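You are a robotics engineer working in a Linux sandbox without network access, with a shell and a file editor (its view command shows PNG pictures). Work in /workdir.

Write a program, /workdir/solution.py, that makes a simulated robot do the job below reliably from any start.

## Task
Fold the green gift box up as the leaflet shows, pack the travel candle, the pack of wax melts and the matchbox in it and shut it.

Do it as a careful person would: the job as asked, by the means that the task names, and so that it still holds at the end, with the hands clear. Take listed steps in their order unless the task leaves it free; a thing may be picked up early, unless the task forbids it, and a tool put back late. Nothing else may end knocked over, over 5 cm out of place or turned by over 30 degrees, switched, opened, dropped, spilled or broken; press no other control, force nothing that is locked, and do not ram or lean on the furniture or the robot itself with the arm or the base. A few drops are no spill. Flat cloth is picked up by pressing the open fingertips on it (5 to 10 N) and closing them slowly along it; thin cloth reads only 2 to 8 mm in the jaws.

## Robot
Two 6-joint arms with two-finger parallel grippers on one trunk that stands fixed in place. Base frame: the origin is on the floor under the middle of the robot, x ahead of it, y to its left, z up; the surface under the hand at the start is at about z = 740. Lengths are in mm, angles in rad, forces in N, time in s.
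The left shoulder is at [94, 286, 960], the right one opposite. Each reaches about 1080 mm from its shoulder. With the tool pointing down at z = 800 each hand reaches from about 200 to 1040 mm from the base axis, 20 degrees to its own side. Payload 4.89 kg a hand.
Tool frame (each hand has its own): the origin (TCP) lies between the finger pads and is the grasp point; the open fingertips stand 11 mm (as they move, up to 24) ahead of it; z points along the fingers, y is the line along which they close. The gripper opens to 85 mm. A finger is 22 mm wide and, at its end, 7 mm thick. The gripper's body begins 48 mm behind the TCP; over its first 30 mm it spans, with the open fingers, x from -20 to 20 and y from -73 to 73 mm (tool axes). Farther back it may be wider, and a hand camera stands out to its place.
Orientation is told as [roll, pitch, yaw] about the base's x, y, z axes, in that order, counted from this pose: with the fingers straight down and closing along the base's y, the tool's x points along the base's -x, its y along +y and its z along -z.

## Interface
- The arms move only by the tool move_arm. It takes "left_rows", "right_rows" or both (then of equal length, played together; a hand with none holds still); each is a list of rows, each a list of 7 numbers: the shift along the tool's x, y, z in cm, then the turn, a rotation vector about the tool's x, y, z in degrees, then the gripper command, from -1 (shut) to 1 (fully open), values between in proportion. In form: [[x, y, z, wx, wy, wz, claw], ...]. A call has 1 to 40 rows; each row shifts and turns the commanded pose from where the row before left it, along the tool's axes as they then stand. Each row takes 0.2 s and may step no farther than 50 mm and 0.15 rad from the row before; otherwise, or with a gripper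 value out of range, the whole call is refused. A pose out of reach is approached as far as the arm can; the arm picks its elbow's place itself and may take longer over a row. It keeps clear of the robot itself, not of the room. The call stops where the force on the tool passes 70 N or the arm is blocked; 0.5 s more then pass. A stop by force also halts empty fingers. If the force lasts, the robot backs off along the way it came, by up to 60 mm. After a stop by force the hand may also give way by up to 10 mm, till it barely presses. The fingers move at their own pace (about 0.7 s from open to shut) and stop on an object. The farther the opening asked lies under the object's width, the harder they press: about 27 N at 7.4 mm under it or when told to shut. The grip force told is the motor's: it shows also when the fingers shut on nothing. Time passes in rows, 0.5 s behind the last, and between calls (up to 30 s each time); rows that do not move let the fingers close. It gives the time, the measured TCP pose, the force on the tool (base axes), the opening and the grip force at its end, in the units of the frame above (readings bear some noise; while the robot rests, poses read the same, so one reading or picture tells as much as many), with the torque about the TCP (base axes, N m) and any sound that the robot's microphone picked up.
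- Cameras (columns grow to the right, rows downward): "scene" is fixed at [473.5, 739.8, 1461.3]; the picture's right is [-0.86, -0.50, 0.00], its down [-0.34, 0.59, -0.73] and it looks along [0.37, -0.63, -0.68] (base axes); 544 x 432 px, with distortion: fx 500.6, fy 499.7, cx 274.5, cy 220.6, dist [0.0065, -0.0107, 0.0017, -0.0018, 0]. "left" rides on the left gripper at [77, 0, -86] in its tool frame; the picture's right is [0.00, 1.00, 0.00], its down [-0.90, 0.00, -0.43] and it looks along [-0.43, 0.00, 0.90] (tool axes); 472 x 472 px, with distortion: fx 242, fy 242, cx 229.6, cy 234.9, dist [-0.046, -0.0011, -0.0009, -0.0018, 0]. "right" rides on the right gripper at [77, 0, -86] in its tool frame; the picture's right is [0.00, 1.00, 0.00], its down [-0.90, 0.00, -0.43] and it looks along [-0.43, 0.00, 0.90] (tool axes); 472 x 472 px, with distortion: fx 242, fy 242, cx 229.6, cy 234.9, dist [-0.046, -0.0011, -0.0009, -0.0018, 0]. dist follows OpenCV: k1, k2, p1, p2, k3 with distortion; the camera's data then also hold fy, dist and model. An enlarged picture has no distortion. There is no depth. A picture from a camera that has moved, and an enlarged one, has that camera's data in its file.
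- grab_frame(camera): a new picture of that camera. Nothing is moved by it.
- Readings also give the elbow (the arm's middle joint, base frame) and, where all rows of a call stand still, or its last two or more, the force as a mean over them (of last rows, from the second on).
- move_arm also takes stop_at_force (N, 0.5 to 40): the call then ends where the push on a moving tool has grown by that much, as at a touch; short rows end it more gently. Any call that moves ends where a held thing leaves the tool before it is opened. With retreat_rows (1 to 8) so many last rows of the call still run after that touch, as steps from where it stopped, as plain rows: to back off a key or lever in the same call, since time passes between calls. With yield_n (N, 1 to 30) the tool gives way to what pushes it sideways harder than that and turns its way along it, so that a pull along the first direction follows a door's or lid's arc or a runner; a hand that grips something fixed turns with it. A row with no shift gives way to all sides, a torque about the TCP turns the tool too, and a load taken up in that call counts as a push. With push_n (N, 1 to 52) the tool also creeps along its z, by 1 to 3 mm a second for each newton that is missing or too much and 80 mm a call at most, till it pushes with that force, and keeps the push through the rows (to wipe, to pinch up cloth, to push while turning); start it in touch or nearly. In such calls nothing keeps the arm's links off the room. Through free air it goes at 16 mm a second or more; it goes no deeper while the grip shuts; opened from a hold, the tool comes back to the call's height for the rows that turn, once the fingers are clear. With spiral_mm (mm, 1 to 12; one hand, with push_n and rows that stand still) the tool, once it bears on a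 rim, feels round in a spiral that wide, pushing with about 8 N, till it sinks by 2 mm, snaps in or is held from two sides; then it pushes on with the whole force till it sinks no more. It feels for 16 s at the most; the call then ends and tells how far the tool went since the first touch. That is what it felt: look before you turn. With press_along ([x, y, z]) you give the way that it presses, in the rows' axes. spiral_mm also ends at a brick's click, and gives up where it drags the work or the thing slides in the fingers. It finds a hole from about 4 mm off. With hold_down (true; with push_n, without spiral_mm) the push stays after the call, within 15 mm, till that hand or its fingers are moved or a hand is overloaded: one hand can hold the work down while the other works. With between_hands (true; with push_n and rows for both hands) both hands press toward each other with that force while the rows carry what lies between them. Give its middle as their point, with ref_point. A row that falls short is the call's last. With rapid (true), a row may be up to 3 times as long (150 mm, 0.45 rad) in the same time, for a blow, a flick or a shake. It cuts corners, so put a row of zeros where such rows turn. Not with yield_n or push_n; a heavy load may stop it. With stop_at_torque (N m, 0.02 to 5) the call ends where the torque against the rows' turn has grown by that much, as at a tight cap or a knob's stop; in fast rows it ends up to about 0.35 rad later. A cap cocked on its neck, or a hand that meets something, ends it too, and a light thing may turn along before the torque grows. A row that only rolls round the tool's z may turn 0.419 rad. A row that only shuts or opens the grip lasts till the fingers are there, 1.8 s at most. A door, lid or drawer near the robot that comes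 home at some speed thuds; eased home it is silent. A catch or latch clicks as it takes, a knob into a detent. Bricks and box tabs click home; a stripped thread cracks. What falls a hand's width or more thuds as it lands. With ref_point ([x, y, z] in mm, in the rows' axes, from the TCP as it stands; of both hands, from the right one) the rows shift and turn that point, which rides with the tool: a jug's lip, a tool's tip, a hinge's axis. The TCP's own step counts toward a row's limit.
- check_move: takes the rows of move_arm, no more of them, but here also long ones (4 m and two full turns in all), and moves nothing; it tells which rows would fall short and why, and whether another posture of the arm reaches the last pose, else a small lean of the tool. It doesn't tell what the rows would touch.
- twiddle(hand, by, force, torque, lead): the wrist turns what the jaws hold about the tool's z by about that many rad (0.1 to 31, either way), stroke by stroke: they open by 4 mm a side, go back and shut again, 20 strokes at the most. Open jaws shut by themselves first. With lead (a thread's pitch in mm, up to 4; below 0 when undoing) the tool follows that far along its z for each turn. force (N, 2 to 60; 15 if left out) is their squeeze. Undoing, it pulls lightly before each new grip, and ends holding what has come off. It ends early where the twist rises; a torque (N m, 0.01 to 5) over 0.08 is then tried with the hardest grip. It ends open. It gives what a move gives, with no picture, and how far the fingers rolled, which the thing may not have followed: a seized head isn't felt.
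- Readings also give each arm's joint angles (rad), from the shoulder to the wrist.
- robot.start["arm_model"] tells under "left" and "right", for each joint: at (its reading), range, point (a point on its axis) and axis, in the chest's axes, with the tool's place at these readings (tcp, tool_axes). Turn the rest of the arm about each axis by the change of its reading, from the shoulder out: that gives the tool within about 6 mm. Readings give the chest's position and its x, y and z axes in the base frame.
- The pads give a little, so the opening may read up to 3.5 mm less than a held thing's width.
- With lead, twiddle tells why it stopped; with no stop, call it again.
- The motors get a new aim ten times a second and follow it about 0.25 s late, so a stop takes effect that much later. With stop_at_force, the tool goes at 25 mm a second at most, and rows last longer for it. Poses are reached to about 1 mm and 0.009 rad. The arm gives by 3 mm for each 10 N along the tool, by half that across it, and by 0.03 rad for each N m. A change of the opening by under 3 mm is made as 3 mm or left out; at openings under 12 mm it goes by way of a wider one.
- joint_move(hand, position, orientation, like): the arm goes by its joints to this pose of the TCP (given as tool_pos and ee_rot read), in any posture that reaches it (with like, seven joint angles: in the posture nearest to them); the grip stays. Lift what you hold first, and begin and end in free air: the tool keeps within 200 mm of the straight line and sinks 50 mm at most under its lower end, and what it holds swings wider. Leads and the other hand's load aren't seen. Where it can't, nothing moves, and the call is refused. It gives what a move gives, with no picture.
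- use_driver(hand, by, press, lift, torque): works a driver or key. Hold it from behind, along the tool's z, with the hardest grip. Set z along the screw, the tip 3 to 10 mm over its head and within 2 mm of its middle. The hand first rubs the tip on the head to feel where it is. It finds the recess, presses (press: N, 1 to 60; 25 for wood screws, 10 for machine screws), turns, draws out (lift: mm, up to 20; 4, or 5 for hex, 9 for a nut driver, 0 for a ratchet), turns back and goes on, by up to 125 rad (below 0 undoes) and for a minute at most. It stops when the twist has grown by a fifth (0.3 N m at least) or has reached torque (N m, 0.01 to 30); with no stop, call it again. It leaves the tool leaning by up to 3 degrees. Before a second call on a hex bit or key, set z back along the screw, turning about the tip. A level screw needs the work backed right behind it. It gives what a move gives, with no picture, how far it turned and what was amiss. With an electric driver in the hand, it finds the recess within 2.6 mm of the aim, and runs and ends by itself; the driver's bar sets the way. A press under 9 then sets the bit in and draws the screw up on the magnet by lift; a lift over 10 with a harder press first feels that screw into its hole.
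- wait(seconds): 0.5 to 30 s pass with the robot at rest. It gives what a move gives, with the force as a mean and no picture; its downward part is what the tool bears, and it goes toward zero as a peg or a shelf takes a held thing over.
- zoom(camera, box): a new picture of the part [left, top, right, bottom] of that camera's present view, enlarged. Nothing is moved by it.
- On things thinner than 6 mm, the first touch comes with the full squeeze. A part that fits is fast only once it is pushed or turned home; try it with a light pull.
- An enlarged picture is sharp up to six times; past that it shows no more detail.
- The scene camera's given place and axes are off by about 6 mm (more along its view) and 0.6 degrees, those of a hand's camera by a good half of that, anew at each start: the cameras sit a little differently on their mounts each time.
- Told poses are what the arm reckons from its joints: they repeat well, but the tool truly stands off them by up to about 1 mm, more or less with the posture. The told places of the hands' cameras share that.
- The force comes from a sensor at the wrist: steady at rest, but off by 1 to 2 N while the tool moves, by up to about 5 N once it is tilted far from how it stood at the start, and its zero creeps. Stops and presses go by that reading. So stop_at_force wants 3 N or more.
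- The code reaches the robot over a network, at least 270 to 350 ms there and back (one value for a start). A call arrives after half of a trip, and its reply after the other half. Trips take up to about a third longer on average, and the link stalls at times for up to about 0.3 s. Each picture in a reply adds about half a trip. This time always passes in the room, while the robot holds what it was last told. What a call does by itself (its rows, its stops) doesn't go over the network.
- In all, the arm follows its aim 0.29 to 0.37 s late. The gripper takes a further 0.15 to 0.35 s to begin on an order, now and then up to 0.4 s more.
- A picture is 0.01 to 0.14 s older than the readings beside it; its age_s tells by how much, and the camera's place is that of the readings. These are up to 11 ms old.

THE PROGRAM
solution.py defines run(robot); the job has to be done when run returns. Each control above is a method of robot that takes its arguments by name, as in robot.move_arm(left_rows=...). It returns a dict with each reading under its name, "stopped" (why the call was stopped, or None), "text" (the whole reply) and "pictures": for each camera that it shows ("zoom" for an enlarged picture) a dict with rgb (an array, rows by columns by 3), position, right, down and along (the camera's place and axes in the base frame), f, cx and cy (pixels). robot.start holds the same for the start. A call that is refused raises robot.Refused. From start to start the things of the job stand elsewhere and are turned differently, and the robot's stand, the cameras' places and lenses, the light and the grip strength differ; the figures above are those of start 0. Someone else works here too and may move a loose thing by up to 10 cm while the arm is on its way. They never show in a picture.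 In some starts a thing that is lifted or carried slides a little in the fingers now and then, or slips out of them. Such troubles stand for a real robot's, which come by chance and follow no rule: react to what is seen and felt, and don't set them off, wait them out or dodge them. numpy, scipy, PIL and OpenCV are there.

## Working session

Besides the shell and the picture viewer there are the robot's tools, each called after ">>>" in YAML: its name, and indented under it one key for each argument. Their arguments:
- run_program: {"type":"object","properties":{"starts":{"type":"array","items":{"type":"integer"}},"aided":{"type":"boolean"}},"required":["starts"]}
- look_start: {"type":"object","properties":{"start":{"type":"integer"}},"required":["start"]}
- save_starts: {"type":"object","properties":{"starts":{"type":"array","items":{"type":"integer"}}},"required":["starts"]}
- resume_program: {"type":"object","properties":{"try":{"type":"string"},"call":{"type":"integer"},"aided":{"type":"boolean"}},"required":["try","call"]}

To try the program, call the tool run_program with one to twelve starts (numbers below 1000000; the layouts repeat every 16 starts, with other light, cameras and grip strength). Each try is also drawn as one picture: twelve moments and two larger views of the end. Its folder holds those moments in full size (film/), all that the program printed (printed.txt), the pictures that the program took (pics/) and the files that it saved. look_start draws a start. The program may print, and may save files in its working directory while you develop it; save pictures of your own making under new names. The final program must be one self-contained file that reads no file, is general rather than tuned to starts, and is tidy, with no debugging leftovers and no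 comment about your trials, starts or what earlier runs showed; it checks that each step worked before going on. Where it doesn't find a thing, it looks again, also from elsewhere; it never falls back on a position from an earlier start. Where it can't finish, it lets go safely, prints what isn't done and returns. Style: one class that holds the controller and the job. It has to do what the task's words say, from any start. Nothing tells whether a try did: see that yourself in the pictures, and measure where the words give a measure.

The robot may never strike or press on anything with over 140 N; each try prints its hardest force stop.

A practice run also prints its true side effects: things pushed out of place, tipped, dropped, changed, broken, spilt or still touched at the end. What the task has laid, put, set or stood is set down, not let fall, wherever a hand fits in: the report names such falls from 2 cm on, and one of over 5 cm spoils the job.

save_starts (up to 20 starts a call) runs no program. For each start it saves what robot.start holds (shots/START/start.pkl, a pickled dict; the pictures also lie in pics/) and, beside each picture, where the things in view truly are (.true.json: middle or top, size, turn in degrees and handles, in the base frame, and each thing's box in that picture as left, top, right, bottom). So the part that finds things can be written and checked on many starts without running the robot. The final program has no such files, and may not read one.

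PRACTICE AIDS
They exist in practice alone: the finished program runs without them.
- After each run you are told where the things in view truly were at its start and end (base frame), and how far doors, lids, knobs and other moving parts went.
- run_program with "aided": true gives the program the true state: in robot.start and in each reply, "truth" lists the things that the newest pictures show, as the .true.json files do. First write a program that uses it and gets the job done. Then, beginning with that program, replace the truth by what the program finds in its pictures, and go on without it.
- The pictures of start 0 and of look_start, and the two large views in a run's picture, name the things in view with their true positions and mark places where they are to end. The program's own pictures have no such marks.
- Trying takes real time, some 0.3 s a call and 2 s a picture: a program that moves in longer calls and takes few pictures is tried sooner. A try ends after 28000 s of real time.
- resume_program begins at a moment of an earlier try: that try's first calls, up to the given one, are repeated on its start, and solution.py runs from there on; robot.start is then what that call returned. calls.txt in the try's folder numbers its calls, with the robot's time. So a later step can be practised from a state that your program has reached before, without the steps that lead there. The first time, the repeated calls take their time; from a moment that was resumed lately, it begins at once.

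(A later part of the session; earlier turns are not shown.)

```bash
cd /workdir; cat parts/a_head.py parts/b_paths.py
```

```text
"""Folds a roll-end gift box from its flat blank, packs three things in it and shuts it."""
import itertools
import re

import cv2
import numpy as np
from scipy.optimize import least_squares
from scipy.spatial import cKDTree
from scipy.spatial.transform import Rotation

HANDS = ("left", "right")
SIDE = {"left": -1, "right": 1}
OTHER = {"left": "right", "right": "left"}
TOOL_DOWN = np.diag([-1.0, 1.0, -1.0])
X, Y, UP = np.eye(3)
TABLE_Z = 740.0

# The left arm; the right one is its mirror image.
ARM_BASE, UPPER_ARM, FOREARM, NECK, HAND = np.array([60.0, 420.0, 960.0]), 425.0, 392.0, 100.0, 242.0
SHOULDER_INSET, FOREARM_INSET, WRIST_INSET = 138.0, 7.0, 134.0
JOINT_LOW, JOINT_HIGH = np.array([[-2.9, -1.6, 0.22, -1.1, 0.3, -3.0], [2.9, 1.9, 2.75, 4.7, 2.84, 3.0]])
LEVERS = np.array([850.0, 850.0, 600.0, 300.0, 270.0, 100.0])
HAND_CAMERA = np.array([77.0, 0.0, -86.0])

# The things in packing order: length, width, height, where each is set down and how far it is then pushed aside.
CANDLE, MELTS, MATCHBOX = "travel candle", "pack of wax melts", "matchbox"
THINGS = {
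    CANDLE: dict(size=(56, 56, 26), place=(18, 12), push=(27, 5), bite=11, offset=0),
    MELTS: dict(size=(72, 40, 18), place=(-26, 4), push=(-26, 0), bite=11, offset=0),
    MATCHBOX: dict(size=(56, 36, 17), place=(-4, -14), push=None, bite=9, offset=4),
}

LABEL = 47.0

# The box, in its own frame: origin under the middle of its floor, x to the right, y towards the lid.
CARD = 1.5
HALF_X, HALF_Y, WALL = 90.7, 53.6, 60.0
EAR_X, WING_X, RIM = 88.4, 82.5, 4.7
LID_Y, TUCK_Y, BALANCE_Y = 113.6, 218.1, 57.0
OVERHANG = 28.0


def both_halves(half):
    return half + [(-x, y) for x, y in reversed(half)]


def strip(x0, y0, x1, y1):
    return [(x0, -y0), (x1, -y1), (x1, y1), (x0, y0)]


def blank_panels():
    """For each panel of the flat blank: the panel it hangs on, a point on its crease, the way it points, its outline."""
    ear = [(EAR_X, 56.5), (133, 56.5), (137, 60), (137, 97.5), (113.5, 111.5), (EAR_X, 112.5)]
    wing = [(WING_X, 114.5), (95, 118), (105, 123.5), (122, 141), (135.5, 159), (135.5, 195), (WING_X, 214)]
    tuck = [(78.5, TUCK_Y), (78.5, 252), (76, 262), (68, 270.5), (57, 273.5)]
    panels = {
        "floor": (None, (0, 0), (0, 1), both_halves([(HALF_X, -HALF_Y), (HALF_X, HALF_Y)])),
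        "front": ("floor", (0, -HALF_Y), (0, -1), both_halves([(EAR_X, -HALF_Y), (EAR_X, -113), (10, -113), (7, -105)])),
        "back": ("floor", (0, HALF_Y), (0, 1), both_halves([(EAR_X, HALF_Y), (EAR_X, LID_Y)])),
        "lid": ("back", (0, LID_Y), (0, 1), both_halves([(83.5, LID_Y), (83.5, TUCK_Y)])),
        "tuck": ("lid", (0, TUCK_Y), (0, 1), both_halves(tuck)),
    }
    for hand, side in SIDE.items():
        for name, parent, crease, outline in [
                ("front ear", "front", EAR_X, [(x, -y) for x, y in ear]), ("back ear", "back", EAR_X, ear),
                ("outer", "floor", HALF_X, strip(HALF_X, 54.5, 150.8, 54.5)),
                ("rim", hand + " outer", 150.8, strip(150.8, 54.5, 155.5, 52)),
                ("inner", hand + " rim", 155.5, strip(155.5, 51.5, 215, 48.5)), ("wing", "lid", WING_X, wing)]:
            panels[f"{hand} {name}"] = parent, (side * crease, 0), (side, 0), [(side * x, y) for x, y in outline]
    return panels


PANELS = blank_panels()


def vec(*values):
    return np.array(values, float)


def unit(v):
    return np.asarray(v, float) / np.linalg.norm(v, axis=-1, keepdims=True)


def dot(a, b):
    return np.sum(a * b, axis=-1)


def sin(degrees):
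    return np.sin(np.radians(degrees))


def cos(degrees):
    return np.cos(np.radians(degrees))


def wrap(degrees):
    return (degrees + 180) % 360 - 180


def turn(axis, degrees):
    return cv2.Rodrigues(unit(axis) * np.radians(degrees))[0]


def rigid(position=(0, 0, 0), axes=np.eye(3)):
    pose = np.eye(4)
    pose[:3, :3], pose[:3, 3] = axes, position
    return pose


def flat(x, y, heading=0.0, z=0.0):
    return rigid((x, y, z), turn(UP, heading))


def hinge(point, axis, degrees):
    """The motion that turns space about a line."""
    axes = turn(axis, degrees)
    return rigid(np.asarray(point, float) - axes @ point, axes)


def carry(pose, points):
    return np.asarray(points, float) @ pose[:3, :3].T + pose[:3, 3]


def within(frame, pose):
    """A pose as seen from a frame."""
    return np.linalg.solve(frame, pose)


def shifted(pose, by):
    return rigid(by) @ pose


def backed(pose, by):
    return pose @ rigid((0, 0, -by))


def heading_of(pose):
    return np.degrees(np.arctan2(pose[1, 0], pose[0, 0]))


def gap(a, b):
    return np.linalg.norm(a[:3, 3] - b[:3, 3])


def turn_between(a, b):
    return Rotation.from_matrix(a[:3, :3].T @ b[:3, :3]).as_rotvec()


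def blend(a, b, share):
    return rigid(a[:3, 3] + share * (b[:3, 3] - a[:3, 3]), a[:3, :3] @ cv2.Rodrigues(share * turn_between(a, b))[0])


def tip_ahead(opening):
    """How far the fingertips stand ahead of the tool's origin."""
    return np.interp(opening, [0, 20, 40, 60, 85], [24, 24, 22.2, 18.6, 11])


def tool(tip, along, camera, opening=0.0, finger=None):
    """The tool pose that points along `along`, camera to the side of `camera`, with `tip` between the
    fingertips or, given `finger`, at the inner edge of the fingertip that lies on that side."""
    z = unit(along)
    x = unit(np.asarray(camera, float) - z * (z @ camera))
    y = np.cross(z, x)
    origin = np.asarray(tip, float) - tip_ahead(opening) * z
    if finger is not None:
        origin = origin - np.sign(y @ finger) * y * opening / 2
    return rigid(origin, np.column_stack([x, y, z]))


def touching(panel, spot, along, camera):
    """The pose of a shut hand whose fingertips touch the outer face of a panel at `spot` (as on the flat blank)."""
    pose = tool((0, 0, 0), along, camera)
    corners = carry(pose, [(x * sx, y * sy, z) for sx in (-1, 1) for sy in (-1, 1)
                           for x, y, z in ((11, 0, 24), (11, 5.8, 24), (7, 13, 17.5))])
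    inward = panel[:3, 2]
    depth = corners @ inward
    weights = np.exp((depth - depth.max()) / 2.5)
    contact = weights @ corners / weights.sum()
    contact += inward * (depth.max() - contact @ inward)
    return shifted(pose, carry(panel, (*spot, 0)) - contact)


def folded(name, angles):
    """Where a panel of the flat blank goes when the creases stand at `angles`."""
    parent, crease, (dx, dy), _ = PANELS[name]
    if parent is None:
        return np.eye(4)
    return folded(parent, angles) @ hinge((*crease, CARD / 2), (dy, -dx, 0), angles.get(name, 0.0))


def outline_of(name):
    return np.array([(x, y, CARD / 2) for x, y in PANELS[name][3]])


def edge_points(name, spacing):
    """Points along a panel's outline, and the outline's direction at each."""
    points, ways, corners = [], [], outline_of(name)
    for a, b in zip(corners, np.roll(corners, -1, 0)):
        count = max(1, round(np.linalg.norm(b - a) / spacing))
        points += [a + (b - a) * (k + 0.5) / count for k in range(count)]
        ways += [unit(b - a)] * count
    return np.array(points), np.array(ways)


def face_points(name):
    """Points all over a panel."""
    edge = edge_points(name, 12)[0]
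    return np.vstack([edge.mean(0) + share * (edge - edge.mean(0)) for share in (1.0, 0.7, 0.35)])


EDGES = {name: edge_points(name, 5) for name in PANELS}
FACES = {name: face_points(name) for name in PANELS}


def card_points(angles):
    return np.vstack([carry(folded(name, angles), points) for name, points in FACES.items()])


def solve_arm(hand, poses):
    """The elbow-up joint angles for tool poses; a row of NaN for a pose out of reach."""
    poses = np.reshape(poses, (-1, 4, 4)) * vec(1, -SIDE[hand], 1, 1)[:, None]
    x, z = poses[:, :3, 0], poses[:, :3, 2]
    wrist = poses[:, :3, 3] - HAND * z - ARM_BASE
    with np.errstate(invalid="ignore"):
        bearing = np.arctan2(wrist[:, 1], wrist[:, 0]) + np.arcsin(WRIST_INSET / np.hypot(wrist[:, 0], wrist[:, 1]))
        out = np.outer(np.cos(bearing), X) + np.outer(np.sin(bearing), Y)
        across = np.cross(UP, out)
        neck = unit(np.cross(z, across))
        far, high = dot(wrist - NECK * neck, out), (wrist - NECK * neck)[:, 2]
        elbow = np.arccos((far ** 2 + high ** 2 - UPPER_ARM ** 2 - FOREARM ** 2) / (2 * UPPER_ARM * FOREARM))
        shoulder = np.arctan2(far, high) - np.arctan2(FOREARM * np.sin(elbow), UPPER_ARM + FOREARM * np.cos(elbow))
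        joints = np.column_stack([-bearing, shoulder, elbow, shoulder + elbow + np.arctan2(neck[:, 2], dot(neck, out)),
                                  np.arccos(-dot(z, across)), np.arctan2(dot(np.cross(neck, x), z), -dot(neck, x))])
    joints[~((joints > JOINT_LOW) & (joints < JOINT_HIGH)).all(1)] = np.nan
    return joints


def place_arm(hand, joints, opening=85.0):
    """The tool poses at these joint angles, and for each the balls (x, y, z, radius) that enclose the arm."""
    bearing, shoulder, elbow, pitch, tilt, roll = np.reshape(joints, (-1, 6)).T[:, :, None]
    out = np.cos(bearing) * X - np.sin(bearing) * Y
    across = np.cross(UP, out)
    start = ARM_BASE - SHOULDER_INSET * across
    bend = start + UPPER_ARM * (np.sin(shoulder) * out + np.cos(shoulder) * UP)
    inner_bend = bend + (SHOULDER_INSET - FOREARM_INSET) * across
    end = inner_bend + FOREARM * (np.sin(shoulder + elbow) * out + np.cos(shoulder + elbow) * UP)
    nape = end - (WRIST_INSET - FOREARM_INSET) * across
    neck = np.cos(pitch - shoulder - elbow) * out + np.sin(pitch - shoulder - elbow) * UP
    z = np.sin(tilt) * np.cross(across, neck) - np.cos(tilt) * across
    x = np.sin(roll) * np.cross(z, neck) - np.cos(roll) * neck
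    y, tcp = np.cross(z, x), nape + NECK * neck + HAND * z
    links = [(start, bend, 62, 6), (bend - 20 * across, inner_bend, 62, 3), (inner_bend, end, 48, 8),
             (end + 15 * across, nape, 45, 4), (nape - 20 * neck, nape + NECK * neck, 45, 3),
             (tcp - 275 * z, tcp - 100 * z, 43, 6), (tcp - 35 * x - 102 * z, tcp + 78 * x - 100 * z, 24, 4),
             (tcp - 50 * y - 66 * z, tcp + 50 * y - 66 * z, 25, 4)]
    for way in (-1, 1):
        tip = tcp + way * (opening / 2 + 3) * y + (tip_ahead(opening) - 10) * z
        links.append((tip, tip + way * 7 * y - 42 * z, 13, 3))
    mirror = vec(1, -SIDE[hand], 1)
    balls = np.concatenate([np.dstack([np.linspace(a, b, count, axis=1) * mirror, np.full((len(a), count), radius)])
                            for a, b, radius, count in links], axis=1)
    poses = np.tile(np.eye(4), (len(tcp), 1, 1))
    poses[:, :3] = np.stack([x * mirror, np.cross(z * mirror, x * mirror), z * mirror, tcp * mirror], axis=2)
    return poses, balls


def swept(hand, poses):
    """The balls that enclose the arm at any of these tool poses."""
    balls = place_arm(hand, solve_arm(hand, poses))[1].reshape(-1, 4)
    return balls[~np.isnan(balls[:, 0])]


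def as_balls(points, radius):
    return np.c_[points, np.full(len(points), radius)]


def room_between(balls, others):
    """For each posture of an arm, the least distance to any of the other balls."""
    others = np.reshape(others, (-1, 4))
    apart = np.linalg.norm(balls[:, :, None, :3] - others[:, :3], axis=3) - balls[:, :, None, 3] - others[:, 3]
    return apart.min(axis=(1, 2))


def reachable(hand, poses):
    return not np.isnan(solve_arm(hand, poses)).any()


def camera_pose(picture):
    return rigid(picture["position"], np.column_stack([picture[axis] for axis in ("right", "down", "along")]))


def is_card(colour):
    return (colour[..., 0] < -0.17) & (colour[..., 1] < -0.08)


def is_wood(colour):
    red, blue, value = np.moveaxis(colour, -1, 0)
    return (red > 0) & (red < 0.6) & (blue < -0.25) & (value > 30) & (red - blue > np.interp(value, [80, 180], [0.6, 0.42]))


def is_thing(name, colour):
    """The melts are purple, the matchbox is red, and the candle tin has a white label on top."""
    red, blue, value = np.moveaxis(colour, -1, 0)
    if name == MELTS:
        return (red > 0.08) & (blue > 0.18) & (value > 40)
    if name == MATCHBOX:
        return (red > 0.58) & (blue > -0.5) & (red + blue > 0.3) & (value > 50)
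    return (abs(red - 0.04) < 0.13) & (abs(blue + 0.08) < 0.19) & (value > 105)


def grid(xs, ys, z=0.0):
    return np.dstack([*np.meshgrid(xs, ys), np.full((len(ys), len(xs)), z)])


def disc(radius):
    return cv2.getStructuringElement(cv2.MORPH_ELLIPSE, (2 * round(radius) + 1,) * 2)


# Hand poses in the box's frame.

def table_pin(hand, panel):
    """Shut fingertips just over the floor or the tuck flap of the flat card, the hand leaning to its own side."""
    x, y, lean = {"floor": (55, 22, -0.2), "tuck": (62, 255, 0.3)}[panel]
    return tool((SIDE[hand] * x, y, 7), (-0.8 * SIDE[hand], -lean, -1), -Y)


def front_grip(hand, angle=90.0, tipped=0.0):
    """The hand holds the front wall at `angle`, with the floor `tipped` about its back crease."""
    side = SIDE[hand]
    grip = tool((35 * side, -HALF_Y - 23, CARD / 2), (-side * sin(25), cos(25), 0), side * X)
    return hinge((0, HALF_Y, CARD / 2), -X, tipped) @ folded("front", {"front": angle}) @ grip


def tipping_path(hand):
    """The floor is tipped over until the back crease is folded far enough to stay up."""
    return [shifted(front_grip(hand, 50 - 68 * tipped / 140, tipped), (1 + sin(tipped)) * UP) for tipped in range(0, 141, 10)]


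def ear_path(hand, wall):
    """The fingertips sweep an ear round to 160 degrees, from where it springs back to a right angle."""
    side, way = SIDE[hand], {"front": -1, "back": 1}[wall]
    name, path = f"{hand} {wall} ear", []
    for angle in range(-35, 161, 15):
        if wall == "back":
            # The hand turns its narrow side to the lid's wing, which swings forward with the back wall.
            stand, lean = 60, np.interp(angle, [0, 80, 130, 160], [0.1, -0.65, -0.65, -0.55])
            out, roll = np.interp(angle, [70, 130], [1.15, 0.8]), np.interp(angle, [15, 120], [0, 85])
        else:
            stand, lean, out, roll = 90, np.interp(angle, [0, 160], [0.2, -0.1]), 0.45, 0
        panel = folded(name, {wall: stand, name: angle})
        pose = touching(panel, (side * (EAR_X + 36), way * (HALF_Y + 26)), (-side * out, -way * lean, -1),
                        (side * cos(roll), -sin(roll), 0))
        path.append(shifted(pose, UP * max(0.0, 17 - carry(pose, (0, 0, 24))[2])))
    return [shifted(path[0], (side * 50, 0, 40) if wall == "back" else 70 * UP)] + path


def ear_grip(hand, angle):
    """The hand holds the back wall at `angle` by its ear."""
    side, name = SIDE[hand], hand + " back ear"
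    grip = tool((side * (EAR_X + 22), HALF_Y + 26, CARD / 2), (-side * sin(34), -cos(34), 0), side * X)
    return folded(name, {"back": angle, name: 90}) @ grip


def tilting_motions(towards, swing):
    """The box is tilted over the crease of a side wall, which then stands off the table. A hand that would run out
    of reach swings the box round meanwhile."""
    side = SIDE[towards]
    return [flat(0, 0, -side * swing * share, 1) @ hinge((side * HALF_X, 0, 0), side * Y, 55 * share)
            for share in np.linspace(0, 1, 6)]


def side_wall_path(hand):
    """The fingertips go under the side wall and push it upright."""
    side, path = SIDE[hand], []
    for outer, curl, spot in [(12, 0, 262), (12, 0, 200), (30, 3, 200), (45, 12, 195), (55, 12, 170), (65, 0, 140),
                              (80, 0, 134), (91, 0, 134)]:
        angles = {hand + " outer": outer, hand + " rim": curl, hand + " inner": curl}
        panel = folded(hand + (" inner" if spot > 155 else " outer"), angles)
        path.append(touching(panel, (side * spot, 0), (-side * sin(48), 0, -cos(48)), -Y))
    path[0][2, 3] = path[1][2, 3] = path[1][2, 3] + 3
    return path


def rolling_path(hand):
    """Poses and openings: one finger rolls the inner wall over while the other backs the outer wall."""
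    side, path = SIDE[hand], []
    for outer, curl in [(42, 0), (56, 2), (70, 12), (82, 22), (88, 30)] + [(90, c) for c in (38, 45, 52, 59, 66, 72)]:
        angles = {hand + " outer": outer, hand + " rim": curl, hand + " inner": curl}
        tip = carry(folded(hand + " inner", angles), (side * np.interp(curl, [45, 60], [199, 204]), -4, 0))
        tilt = np.interp(curl, [45, 72], [48, 0])
        opening = max((HALF_X + CARD / 2 - side * tip[0]) / cos(tilt), 58 if curl < 45 else 0)
        path.append((tool(tip, (-side * sin(tilt), 0, -cos(tilt)), -Y, opening, UP - side * X), opening))
    for opening in (28, 21, 14, 6):
        path.append((tool((side * (HALF_X + CARD / 2), -4, tip[2]), -UP, -Y, opening, side * X), opening))
    return path


def wall_grip(hand, height=26.0):
    """The hand holds a finished side wall."""
    return tool((SIDE[hand] * (HALF_X - RIM / 2), -12, height), (0, sin(22), -cos(22)), -Y)


def rim_press(hand, lean):
    """The fingertips rest on a side wall's rim; leaning out, they leave the lid room to pass."""
    side = SIDE[hand]
    out = np.interp(lean, [10, 25], [-3, 6])
    return tool((side * (HALF_X + CARD / 2 + out * cos(lean)), -12 * (lean > 10), 61.7 - out * sin(lean)),
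                (-side * sin(lean), 0, -cos(lean)), side * X)


def thing_grip(name, heading=0.0, lean=10.0):
    """Pose and opening of a hand that holds a thing, in the frame of the thing's middle. As they are left out,
    `heading` and `lean` give the grip for packing."""
    thing = THINGS[name]
    length, width, height = thing["size"]
    across = length if heading % 180 else width
    tip = (thing["offset"] * (across == width), 0, max(height - thing["bite"], 3 + 11 * abs(sin(lean))) - height / 2)
    return flat(0, 0, heading) @ tool(tip, (-sin(lean), 0, -cos(lean)), X, across), across


def thing_grips(name, leans, step):
    return [thing_grip(name, heading, lean) for lean in leans for heading in range(0, 360, 30 if name == CANDLE else step)]


def packing_path(name):
    """The thing comes in over the front wall, under the lid's overhang, and down to its place."""
    thing = THINGS[name]
    pose = flat(*thing["place"], -90, CARD + thing["size"][2] / 2) @ thing_grip(name)[0]
    y = thing["place"][1]
    return [shifted(pose, by) for by in ((0, -35 - y, 90), (0, -max(0, y), 62), (0, 0, 8), (0, 0, 0))]


def pushing_path(name):
    """One open finger pushes the thing aside, while the hand tilts to keep the other clear of the wall."""
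    thing = THINGS[name]
    (x, y), (dx, dy), (_, width, height) = thing["place"], thing["push"], thing["size"]
    side, lean = np.sign(dx), turn(X, 10)
    return [tool((x - side * (width / 2 + 3.5 * (tilt == 0)) + dx * share, y + dy * share,
                  CARD + height - thing["bite"] + 2 * share),
                 lean @ (side * sin(tilt) * X - cos(tilt) * UP), lean @ -Y, width + 7, -side * X)
            for share, tilt in ((0, 0), (0, 9), (0.25, 16), (0.5, 22), (0.75, 27), (1, 31))]


def wing_path(hand):
    """The fingertips sweep a wing of the upright lid round, from where it springs back to a right angle."""
    side, name, path = SIDE[hand], hand + " wing", []
    for angle in range(-28, 153, 15):
        lean = np.interp(angle, [0, 60, 120], [0.4, -0.1, -0.7])
        path.append(touching(folded(name, {"back": 87, name: angle}), (side * (WING_X + 42), LID_Y + 48),
                             (-side * 1.2, -lean, -1), side * X))
    return [shifted(path[0], (side * 50, 0, 30))] + path


def tuck_fork(hand, lid, tuck):
    """The jaws straddle the tuck flap."""
    grip = tool((SIDE[hand] * 45, TUCK_Y + 20, CARD / 2), -Y, SIDE[hand] * X)
    return folded("tuck", {"back": 87, "lid": lid, "tuck": tuck}) @ grip


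def tuck_path(hand):
    return [tuck_fork(hand, lid, tuck) for lid, tuck in ((1, 0), (-5, 30), (-14, 60), (-26, 85), (-36, 98))]


def lid_path(hand):
    """The fingertips push the lid nearly shut."""
    path = []
    for lid in range(-15, 86, 10):
        lean = np.interp(lid, [-15, 10, 85], [5, 20, 8])
        path.append(touching(folded("lid", {"back": 90, "lid": lid}), (SIDE[hand] * 35, TUCK_Y - 22),
                             (0, -sin(lean), -cos(lean)), SIDE[hand] * X))
    return [shifted(path[0], (0, 10, 50))] + path


def knee_pinch(hand, lid, tuck):
    """Pose and opening with one fingertip on the lid and the other on the tuck flap."""
    angles = {"back": 90, "lid": lid, "tuck": tuck}
    on_lid = carry(folded("lid", angles), (SIDE[hand] * 35, TUCK_Y - 22, 0))
    on_tuck = carry(folded("tuck", angles), (SIDE[hand] * 35, TUCK_Y + 28, 0))
    opening = np.linalg.norm(on_tuck - on_lid)
    return tool((on_lid + on_tuck) / 2, np.cross(X, on_tuck - on_lid), SIDE[hand] * X, opening), opening


def tucking_path(hand):
    """Poses and openings: the pinch curls the tuck flap and leads it behind the front wall. The hand then turns
    about the finger on the lid, so that the other one lifts off, and pushes the lid down."""
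    path = [knee_pinch(hand, lid, tuck) for lid, tuck in
            ((50, 55), (49, 70), (48, 85), (47, 100), (46, 116), (52, 116), (60, 116), (67, 116))]
    opening = path[-1][1]
    for lid, lean in ((68, -25), (68, -10), (69, 5), (70, 20), (78, 20), (86, 16)):
        tip = carry(folded("lid", {"back": 90, "lid": lid}), (SIDE[hand] * 35, TUCK_Y - 22, 0))
        path.append((tool(tip, (0, -sin(lean), -cos(lean)), SIDE[hand] * X, opening, Y), opening))
    return path


def poses_of(path):
    return np.array([step[0] if isinstance(step, tuple) else step for step in path])


def moved(frame, path):
    return [(frame @ step[0], step[1]) if isinstance(step, tuple) else frame @ step for step in path]


# What the two hands do at the same time, stage by stage, for choosing where the box is to lie.

def edge_stage(holder):
    grip, pin = front_grip(holder, 30), table_pin(OTHER[holder], "floor")
    return [{holder: [backed(grip, 45), grip, front_grip(holder, 50)], OTHER[holder]: [shifted(pin, 30 * UP), pin]}]


def tipping_stage(holder):
    pin = table_pin(OTHER[holder], "tuck")
    return [{holder: tipping_path(holder), OTHER[holder]: [shifted(pin, 30 * UP), pin]}]


def folding_stage(holder, swing):
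    first, second = holder, OTHER[holder]
    scenes = [{first: [front_grip(first, 10, 80), front_grip(first, 142)]},
              {second: [motion @ front_grip(second) for motion in tilting_motions(first, swing)]},
              {first: [motion @ wall_grip(first) for motion in tilting_motions(second, 0)]},
              {first: [front_grip(first), backed(front_grip(first), 55)],
               second: [front_grip(second), backed(front_grip(second), 55)]},
              {second: [front_grip(second)], first: side_wall_path(first)},
              {second: [backed(ear_grip(second, 62), 50), ear_grip(second, 62), ear_grip(second, 89)]},
              {second: [ear_grip(second, 89)], first: rolling_path(first) + [backed(wall_grip(first), 55)]},
              {first: [wall_grip(first)], second: side_wall_path(second) + rolling_path(second)}]
    for hand in HANDS:
        scenes += [{OTHER[hand]: [front_grip(OTHER[hand])], hand: ear_path(hand, "back") + ear_path(hand, "front")},
                   {hand: [shifted(rim_press(hand, 10), 30 * UP)]}]
    return scenes


def closing_stage(closer):
    holder = OTHER[closer]
    return [{closer: [backed(wall_grip(closer), 60), wall_grip(closer)], holder: wing_path(holder)},
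            {holder: [backed(wall_grip(holder), 60), wall_grip(holder)],
             closer: wing_path(closer) + [backed(tuck_path(closer)[0], 50)] + tuck_path(closer)},
            {holder: [shifted(rim_press(holder, 25), 40 * UP), rim_press(holder, 25)],
             closer: lid_path(closer) + tucking_path(closer)},
            {closer: [pose for name in THINGS for pose in packing_path(name)]}]
```

```bash
cd /workdir; cat parts/c_move.py parts/e_plan.py parts/z_run.py
```

```text
class GiftBoxJob:
    """A step that fails for good raises RuntimeError."""

    def __init__(self, robot):
        self.robot = robot
        self.now = robot.start
        self.aim = {hand: self.pose(hand) for hand in HANDS}
        self.jaw = {hand: min(85.0, self.now[hand + "_opening"]) for hand in HANDS}
        self.busy, self.yielding = set(), set()
        self.load = dict.fromkeys(HANDS)
        self.clicks = 0
        self.mount = {camera: np.eye(4) for camera in ("scene", *HANDS)}
        self.calibrated = False
        self.first_pictures = robot.start["pictures"]
        self.on_hand = {hand: within(self.pose(hand), camera_pose(self.first_pictures[hand])) for hand in HANDS}
        # Until the table is seen, all that lies ahead at its height counts as solid.
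        self.table, self.ends, self.clutter = flat(300, 0, -90, TABLE_Z), vec(-700, 700), None
        self.box, self.angles = None, {}
        self.things, self.packed = {}, []
        self.edge_place = self.tip_place = self.work_place = self.holder = self.closer = self.swing = None

    # ------------------------------------------------------------------ moving

    def pose(self, hand):
        axes = Rotation.from_euler("xyz", self.now[hand + "_ee_rot"]).as_matrix() @ TOOL_DOWN
        return rigid(self.now[hand + "_tool_pos"], axes)

    def joints(self, hand):
        return np.delete(self.now[hand + "_joint angles"], 2)

    def arm(self, hand):
        return place_arm(hand, self.joints(hand), self.jaw[hand])[1]

    def go(self, hand, *path, step=30.0, twist=0.12, **options):
        """Moves through poses or (pose, opening) pairs; None stands still for a row.
        Returns whether the end was reached without a touch or the loss of the load."""
        goals, pose, opening = [], self.aim[hand], self.jaw[hand]
        for entry in path:
            goal, width = entry if isinstance(entry, tuple) else (entry, opening)
            goal = pose if goal is None else goal
            need = max(gap(pose, goal) / step, np.linalg.norm(turn_between(pose, goal)) / twist)
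            count = max(1, int(np.ceil(need - 1e-6)))
            goals += [(blend(pose, goal, k / count), opening + (width - opening) * k / count) for k in range(1, count + 1)]
            pose, opening = goal, width
        if hand not in self.yielding:
            self.make_way(OTHER[hand], swept(hand, [pose for pose, _ in goals[::-2]]))
        for first in range(0, len(goals), 40):
            stopped, row = self.send(hand, goals[first:first + 40], options)
            if not stopped:
                continue
            if "left the tool" in stopped:
                # Card that slides off the pads counts as lost, too.
                rest = goals[first + row - 1:]
                return not self.load[hand] and self.go(hand, *rest, step=step * 1.05, twist=twist * 1.05, **options)
            if "stop_at_force" in options:
                return False
            raise RuntimeError(f"the {hand} hand was {stopped}")
        return True

    def send(self, hand, goals, options):
        """Plays up to 40 rows and keeps track of the commanded pose. Returns why and in which row it stopped."""
        poses = [self.aim[hand]] + [pose for pose, _ in goals]
        rows = [[*map(float, within(a, b)[:3, 3] / 10), *map(float, np.degrees(turn_between(a, b))),
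                 float(np.clip(opening / 42.5 - 1, -1, 1))] for a, (b, opening) in zip(poses, goals)]
        self.take_reply(self.robot.move_arm(**{hand + "_rows": rows}, **options))
        stopped, at, row = self.now["stopped"], self.pose(hand), len(goals)
        self.aim[hand] = poses[-1]
        if stopped:
            named = re.search(r"row (\d+)", stopped)
            row = min(int(named.group(1)), row) if named else 1
            a, line = poses[row - 1], poses[row][:3, 3] - poses[row - 1][:3, 3]
            on_line = "row's line" in stopped and line @ line > 0.01
            self.aim[hand] = shifted(a, line * ((at - a)[:3, 3] @ line) / (line @ line)) if on_line else at
        elif hand + " hand out of reach" in self.now["text"]:
            self.aim[hand] = at
        elif "push_n" in options:
            self.aim[hand] = rigid(at[:3, 3] - 5 * UP, poses[-1][:3, :3])
        self.jaw[hand] = goals[row - 1][1]
        return stopped, row

    def take_reply(self, reply):
        self.now = reply
        self.clicks += sum(sounds.count("click") for sounds in re.findall(r"heard:(.*)", reply["text"]))

    def settle(self, hand):
        """In free air, the commanded pose is the measured one."""
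        at = self.pose(hand)
        self.aim[hand] = blend(self.aim[hand], at, 1.0 if gap(at, self.aim[hand]) > 1.6 else 0.3)

    def set_jaw(self, hand, opening):
        self.go(hand, (None, opening), None, None)

    def withdraw(self, hand, by=55.0, up=0.0, opening=None):
        if opening is not None:
            self.set_jaw(hand, opening)
        self.go(hand, shifted(backed(self.aim[hand], by), up * UP))
        self.settle(hand)
        self.busy.discard(hand)

    def press(self, hand, newtons, *path, **options):
        """Presses down on what lies under the fingertips, along a path if one is given."""
        down = self.aim[hand][:3, :3].T @ -UP
        return self.go(hand, *(path or [None] * 5), push_n=newtons, press_along=down.tolist(), **options)

    def wait(self, seconds):
        self.take_reply(self.robot.wait(seconds=seconds))

    def room(self, balls, near=()):
        """For each posture, the arm's least distance to the furniture, the robot's beam and the points `near`."""
        radius, outer = balls[..., 3], np.arange(balls.shape[1]) >= 17
        x, y, z = np.moveaxis(carry(np.linalg.inv(self.table), balls[..., :3]), -1, 0)
        inside = np.minimum(x - self.ends[0], self.ends[1] - x)
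        apart = [np.linalg.norm(np.maximum(0, [-inside, -y, z]), axis=0) + 25 * (radius < 20),
                 np.where(outer, np.hypot(*np.maximum(0, [balls[..., 0] - 175, balls[..., 2] - 798])), np.inf),
                 np.where(np.arange(balls.shape[1]) >= 24, inside + 60, np.inf)]
        if self.clutter is not None:
            apart.append(np.hypot(self.clutter.query(np.dstack([x, y]))[0], np.maximum(0, z - 290)))
        if len(near):
            apart.append(cKDTree(near).query(balls[..., :3], distance_upper_bound=150)[0])
        return (np.min(apart, axis=0) - radius).min(1)

    def loose_points(self, without=None):
        """Points on the card and on the things that lie about."""
        points = [] if self.box is None else [carry(self.box, card_points(self.angles))]
        corners = np.array(list(itertools.product(np.linspace(-0.5, 0.5, 5), (-0.5, 0, 0.5), (0.5,))))
        points += [carry(pose, corners * THINGS[name]["size"]) for name, pose in self.things.items() if name != without]
        return np.vstack(points + [np.zeros((0, 3))])

    def route(self, hand, goal, opening, beside):
        """Postures that lead to the goal clear of everything, `beside` being the other arm; or None."""
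        def ways_out(pose):
            inward = unit(ARM_BASE * (1, -SIDE[hand], 0) - pose[:3, 3] * (1, 1, 0))
            joints = solve_arm(hand, [shifted(backed(pose, back), up * UP + pull * inward) for back, up, pull in (
                (0, 0, 0), (60, 0, 0), (0, 60, 0), (0, 140, 0), (0, 230, 0), (60, 100, 0), (0, 70, 70), (0, 170, 130))])
            return joints[~np.isnan(joints[:, 0])]

        def postures(corners):
            return np.vstack([corners[:1]] + [np.linspace(a, b, int(abs(b - a) @ LEVERS / 25) + 2)[1:]
                                              for a, b in zip(corners, corners[1:])])

        def is_clear(joints):
            poses, balls = place_arm(hand, joints, max(opening, self.jaw[hand]))
            if self.load[hand]:
                balls = np.hstack([balls, np.c_[poses[:, :3] @ (0, 0, 24, 1), np.full(len(poses), 38)][:, None]])
            room = self.room(balls, near)
            gone = np.r_[0, np.cumsum(np.linalg.norm(np.diff(balls[:, 24:, :3], axis=0), axis=2).max(1))]

            def enough(room):
                return (room > np.minimum(22, np.minimum(room[0] + gone / 5, room[-1] + (gone[-1] - gone) / 5)) - 4).all()
            return enough(room) and (beside is None or enough(room_between(balls, beside)))

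        start, end, near = self.joints(hand), solve_arm(hand, goal)[0], self.loose_points(self.load[hand])
        pairs = list(itertools.product([start, *ways_out(self.aim[hand])[1:]], ways_out(goal)))
        random = np.random.default_rng(0)
        detours = [(a, (a + b) / 2 + random.normal(0, 0.35, 6) * (1, 1, 1, 1, 0.6, 0.3), b)
                   for a, b in (pairs[k] for k in random.integers(len(pairs), size=250))]
        for choices in (pairs, [way for way in detours if ((way[1] > JOINT_LOW) & (way[1] < JOINT_HIGH)).all()]):
            for corners in sorted((np.array([start, *via, end]) for via in choices),
                                  key=lambda corners: (abs(np.diff(corners, axis=0)) @ LEVERS).sum()):
                if is_clear(postures(corners)):
                    return [postures(leg) for leg in zip(corners, corners[1:]) if abs(leg[1] - leg[0]).max() > 0.01]
        return None

    def travel(self, hand, goal, opening=None, then=()):
        """Goes to a pose by a clear way. An idle other arm first makes way for this and for the poses `then`."""
        opening = self.jaw[hand] if opening is None else opening
        other, ahead = OTHER[hand], solve_arm(hand, poses_of([goal, *then]))
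        if np.isnan(ahead).any():
            raise RuntimeError(f"the {hand} hand cannot reach its work")
        if other not in self.busy:
            legs = self.route(hand, goal, opening, None) or []
            self.make_way(other, place_arm(hand, np.vstack([ahead] + [leg[::3] for leg in legs]))[1])
        legs = self.route(hand, goal, opening, self.arm(other))
        if legs is None:
            raise RuntimeError(f"the {hand} hand has no clear way")
        return self.follow(hand, legs, goal, opening)

    def follow(self, hand, legs, goal, opening):
        path, step = [], 30 if self.load[hand] else 45
        for leg in legs:
            poses = place_arm(hand, leg)[0]
            rows = np.cumsum([0] + [max(gap(a, b) / step, np.linalg.norm(turn_between(a, b)) / 0.13)
                                    for a, b in zip(poses, poses[1:])])
            marks = np.interp(np.linspace(0, rows[-1], int(rows[-1] * 1.05) + 2)[1:], rows, np.arange(len(leg)))
            path += [*place_arm(hand, leg[0] + np.outer(marks / (len(leg) - 1), leg[-1] - leg[0]))[0], None]
        path = path[:-2] + [goal, goal]
        path = path[:len(path) // 2] + [(pose, opening) for pose in path[len(path) // 2:]]
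        arrived = self.go(hand, *path, step=step, twist=0.13)
        if arrived and gap(self.pose(hand), goal) > 12:
            raise RuntimeError(f"the {hand} hand did not arrive")
        self.settle(hand)
        if arrived and gap(self.aim[hand], goal) > 1.5:
            return self.go(hand, goal)
        return arrived

    def make_way(self, hand, balls):
        """Moves an idle arm out of the way of the other arm's coming postures."""
        if hand in self.busy or not len(balls) or room_between(self.arm(hand), balls)[0] > 15:
            return
        spots = itertools.product(np.arange(self.ends[0] + 180, self.ends[1], 70), (-220, -140, -60, 40, 160, 280), (200, 300, 420))
        joints = solve_arm(hand, [tool(spot, -UP, ARM_BASE * (1, -SIDE[hand], 1) - spot) for spot in carry(self.table, list(spots))])
        joints = joints[joints[:, 2] > 0.5]
        rests, arms = place_arm(hand, joints)
        near, beside = self.loose_points(), self.arm(OTHER[hand])
        for margin in (70, 25):
            roomy = (k for k in np.argsort(abs(joints - self.joints(hand)) @ LEVERS) if min(
                room_between(arms[[k]], balls), room_between(arms[[k]], beside), self.room(arms[[k]], near) + 30) > margin)
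            for k in itertools.islice(roomy, 0, 24, 3):
                legs = self.route(hand, rests[k], self.jaw[hand], beside)
                if legs is not None:
                    self.yielding.add(hand)
                    self.follow(hand, legs, rests[k], self.jaw[hand])
                    self.yielding.clear()
                    return


    # ------------------------------------------------------------------ planning

    def ease(self, box, scenes):
        """The least margin, in reach or in room, that the scenes leave the arms with the box at this pose."""
        margin, postures = 28.0, []
        for scene in scenes:
            postures.append({hand: solve_arm(hand, box @ poses) for hand, poses in scene.items()})
            for joints in postures[-1].values():
                if np.isnan(joints).any() or np.ptp(joints[:, 5]) > 4:
                    return -np.inf
                margin = min(margin, 1.5 * (UPPER_ARM + FOREARM) * (1 - np.cos(joints[:, 2].min() / 2)))
        for scene in postures:
            arms = [place_arm(hand, joints[[*range(0, len(joints), 2), -1]], 0)[1][:, :30] for hand, joints in scene.items()]
            margin = min(margin, *(self.room(arm).min() for arm in arms))
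            if len(arms) == 2:
                margin = min(margin, *(room_between(a[:, :24], b).min() for a, b in (arms, arms[::-1])))
        return margin

    def best_place(self, stages, places):
        """Of the places (cost, box pose, key to the stages), the cheapest that leaves the arms enough margin."""
        stages = {key: [{hand: poses_of(path) for hand, path in scene.items()} for scene in scenes]
                  for key, scenes in stages.items()}
        best = np.inf, None, None
        for cost, box, key in sorted(places, key=lambda place: place[0]):
            if cost >= best[0]:
                break
            margin = self.ease(box, stages[key])
            if margin > 3 and cost + (28 - margin) / 4 < best[0]:
                best = cost + (28 - margin) / 4, box, key
        return best

    def plan(self):
        """Chooses where the blank is gripped at the table's edge, where it is tipped and where it is folded, and
        which hand holds it and which shuts it."""
        def on_table(pose, points, margin):
            x, y, _ = carry(pose, [(*point, 0) for point in points]).T
            return min(x.min() - self.ends[0], self.ends[1] - x.max(), y.min()) > margin

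        def places(ys, headings, near, points, margin, keys):
            return [(abs(x - near) / 80 + abs(y - ys[0]) / 30 + abs(heading) / 25 + cost, self.table @ flat(x, y, heading), key)
                    for x in np.arange(self.ends[0] + 240, self.ends[1] - 240, 30) for y in ys for heading in headings
                    if on_table(flat(x, y, heading), points, margin) for cost, key in keys]

        near = within(self.table, self.box)[0, 3]
        options = []
        for holder in HANDS:
            stages = {(closer, swing): folding_stage(holder, swing) + closing_stage(closer)
                      for closer in HANDS for swing in (0, 30, 65)}
            work = self.best_place(stages, places((105, 90, 120, 78, 68), range(-60, 61, 5), near, both_halves([(HALF_X, -15)]), 8,
                                                  [(key[1] / 20, key) for key in stages]))
            if work[1] is not None:
                x = within(self.table, work[1])[0, 3]
                tip = self.best_place({0: tipping_stage(holder)}, places(
                    (0, -20, 30, -38), np.arange(-75, 76, 7.5), x, [(-30, HALF_Y), (30, HALF_Y), (-62, 255), (62, 255)], 5, [(0, 0)]))
                edge = self.best_place({0: edge_stage(holder)}, places((HALF_Y - OVERHANG,), (0,), x, [(0, 0)], 0, [(0, 0)]))
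                options.append((work[0] + tip[0] + edge[0], holder, edge[1], tip[1], *work[1:]))
        best = min(options, key=lambda option: option[0], default=[np.inf])
        if np.isinf(best[0]):
            raise RuntimeError("the table has no place where both hands can fold the box")
        _, self.holder, self.edge_place, self.tip_place, self.work_place, (self.closer, self.swing) = best

    # ------------------------------------------------------------------ the job

    def steps(self):
        return [("find the blank and the things", self.survey), ("take up the blank", self.take_blank),
                ("raise the front and back walls", self.raise_walls), ("fold the ears in", self.fold_ears),
                ("raise the side walls and roll the inner walls in", self.fold_side_walls),
                ("pack the things", self.pack_things), ("fold the lid's wings", self.fold_wings),
                ("fold the tuck flap", self.fold_tuck), ("shut the lid", self.shut_lid)]

    def stand_clear(self):
        """Sets down what is still carried, lets go of the box and lifts the hands away."""
        for hand in HANDS:
            try:
                if self.load[hand]:
                    self.go(hand, shifted(self.aim[hand], (TABLE_Z - self.aim[hand][2, 3]) * UP), step=4, stop_at_force=4)
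                    self.let_go(hand, min(85, self.jaw[hand] + 12))
                elif hand in self.busy or self.aim[hand][2, 3] < TABLE_Z + 100:
                    self.withdraw(hand, 50, 15, max(self.jaw[hand], 26))
            except (RuntimeError, self.robot.Refused) as trouble:
                print(f"The {hand} hand is not clear: {trouble}.")

    def run(self):
        steps = self.steps()
        try:
            while steps:
                steps[0][1]()
                steps.pop(0)
            print("The box is folded, packed and shut.")
        except (RuntimeError, self.robot.Refused) as trouble:
            print(f"Stopped, as {trouble}. Not done: {'; '.join(what for what, _ in steps)}.")
        self.stand_clear()


def run(robot):
    GiftBoxJob(robot).run()
```

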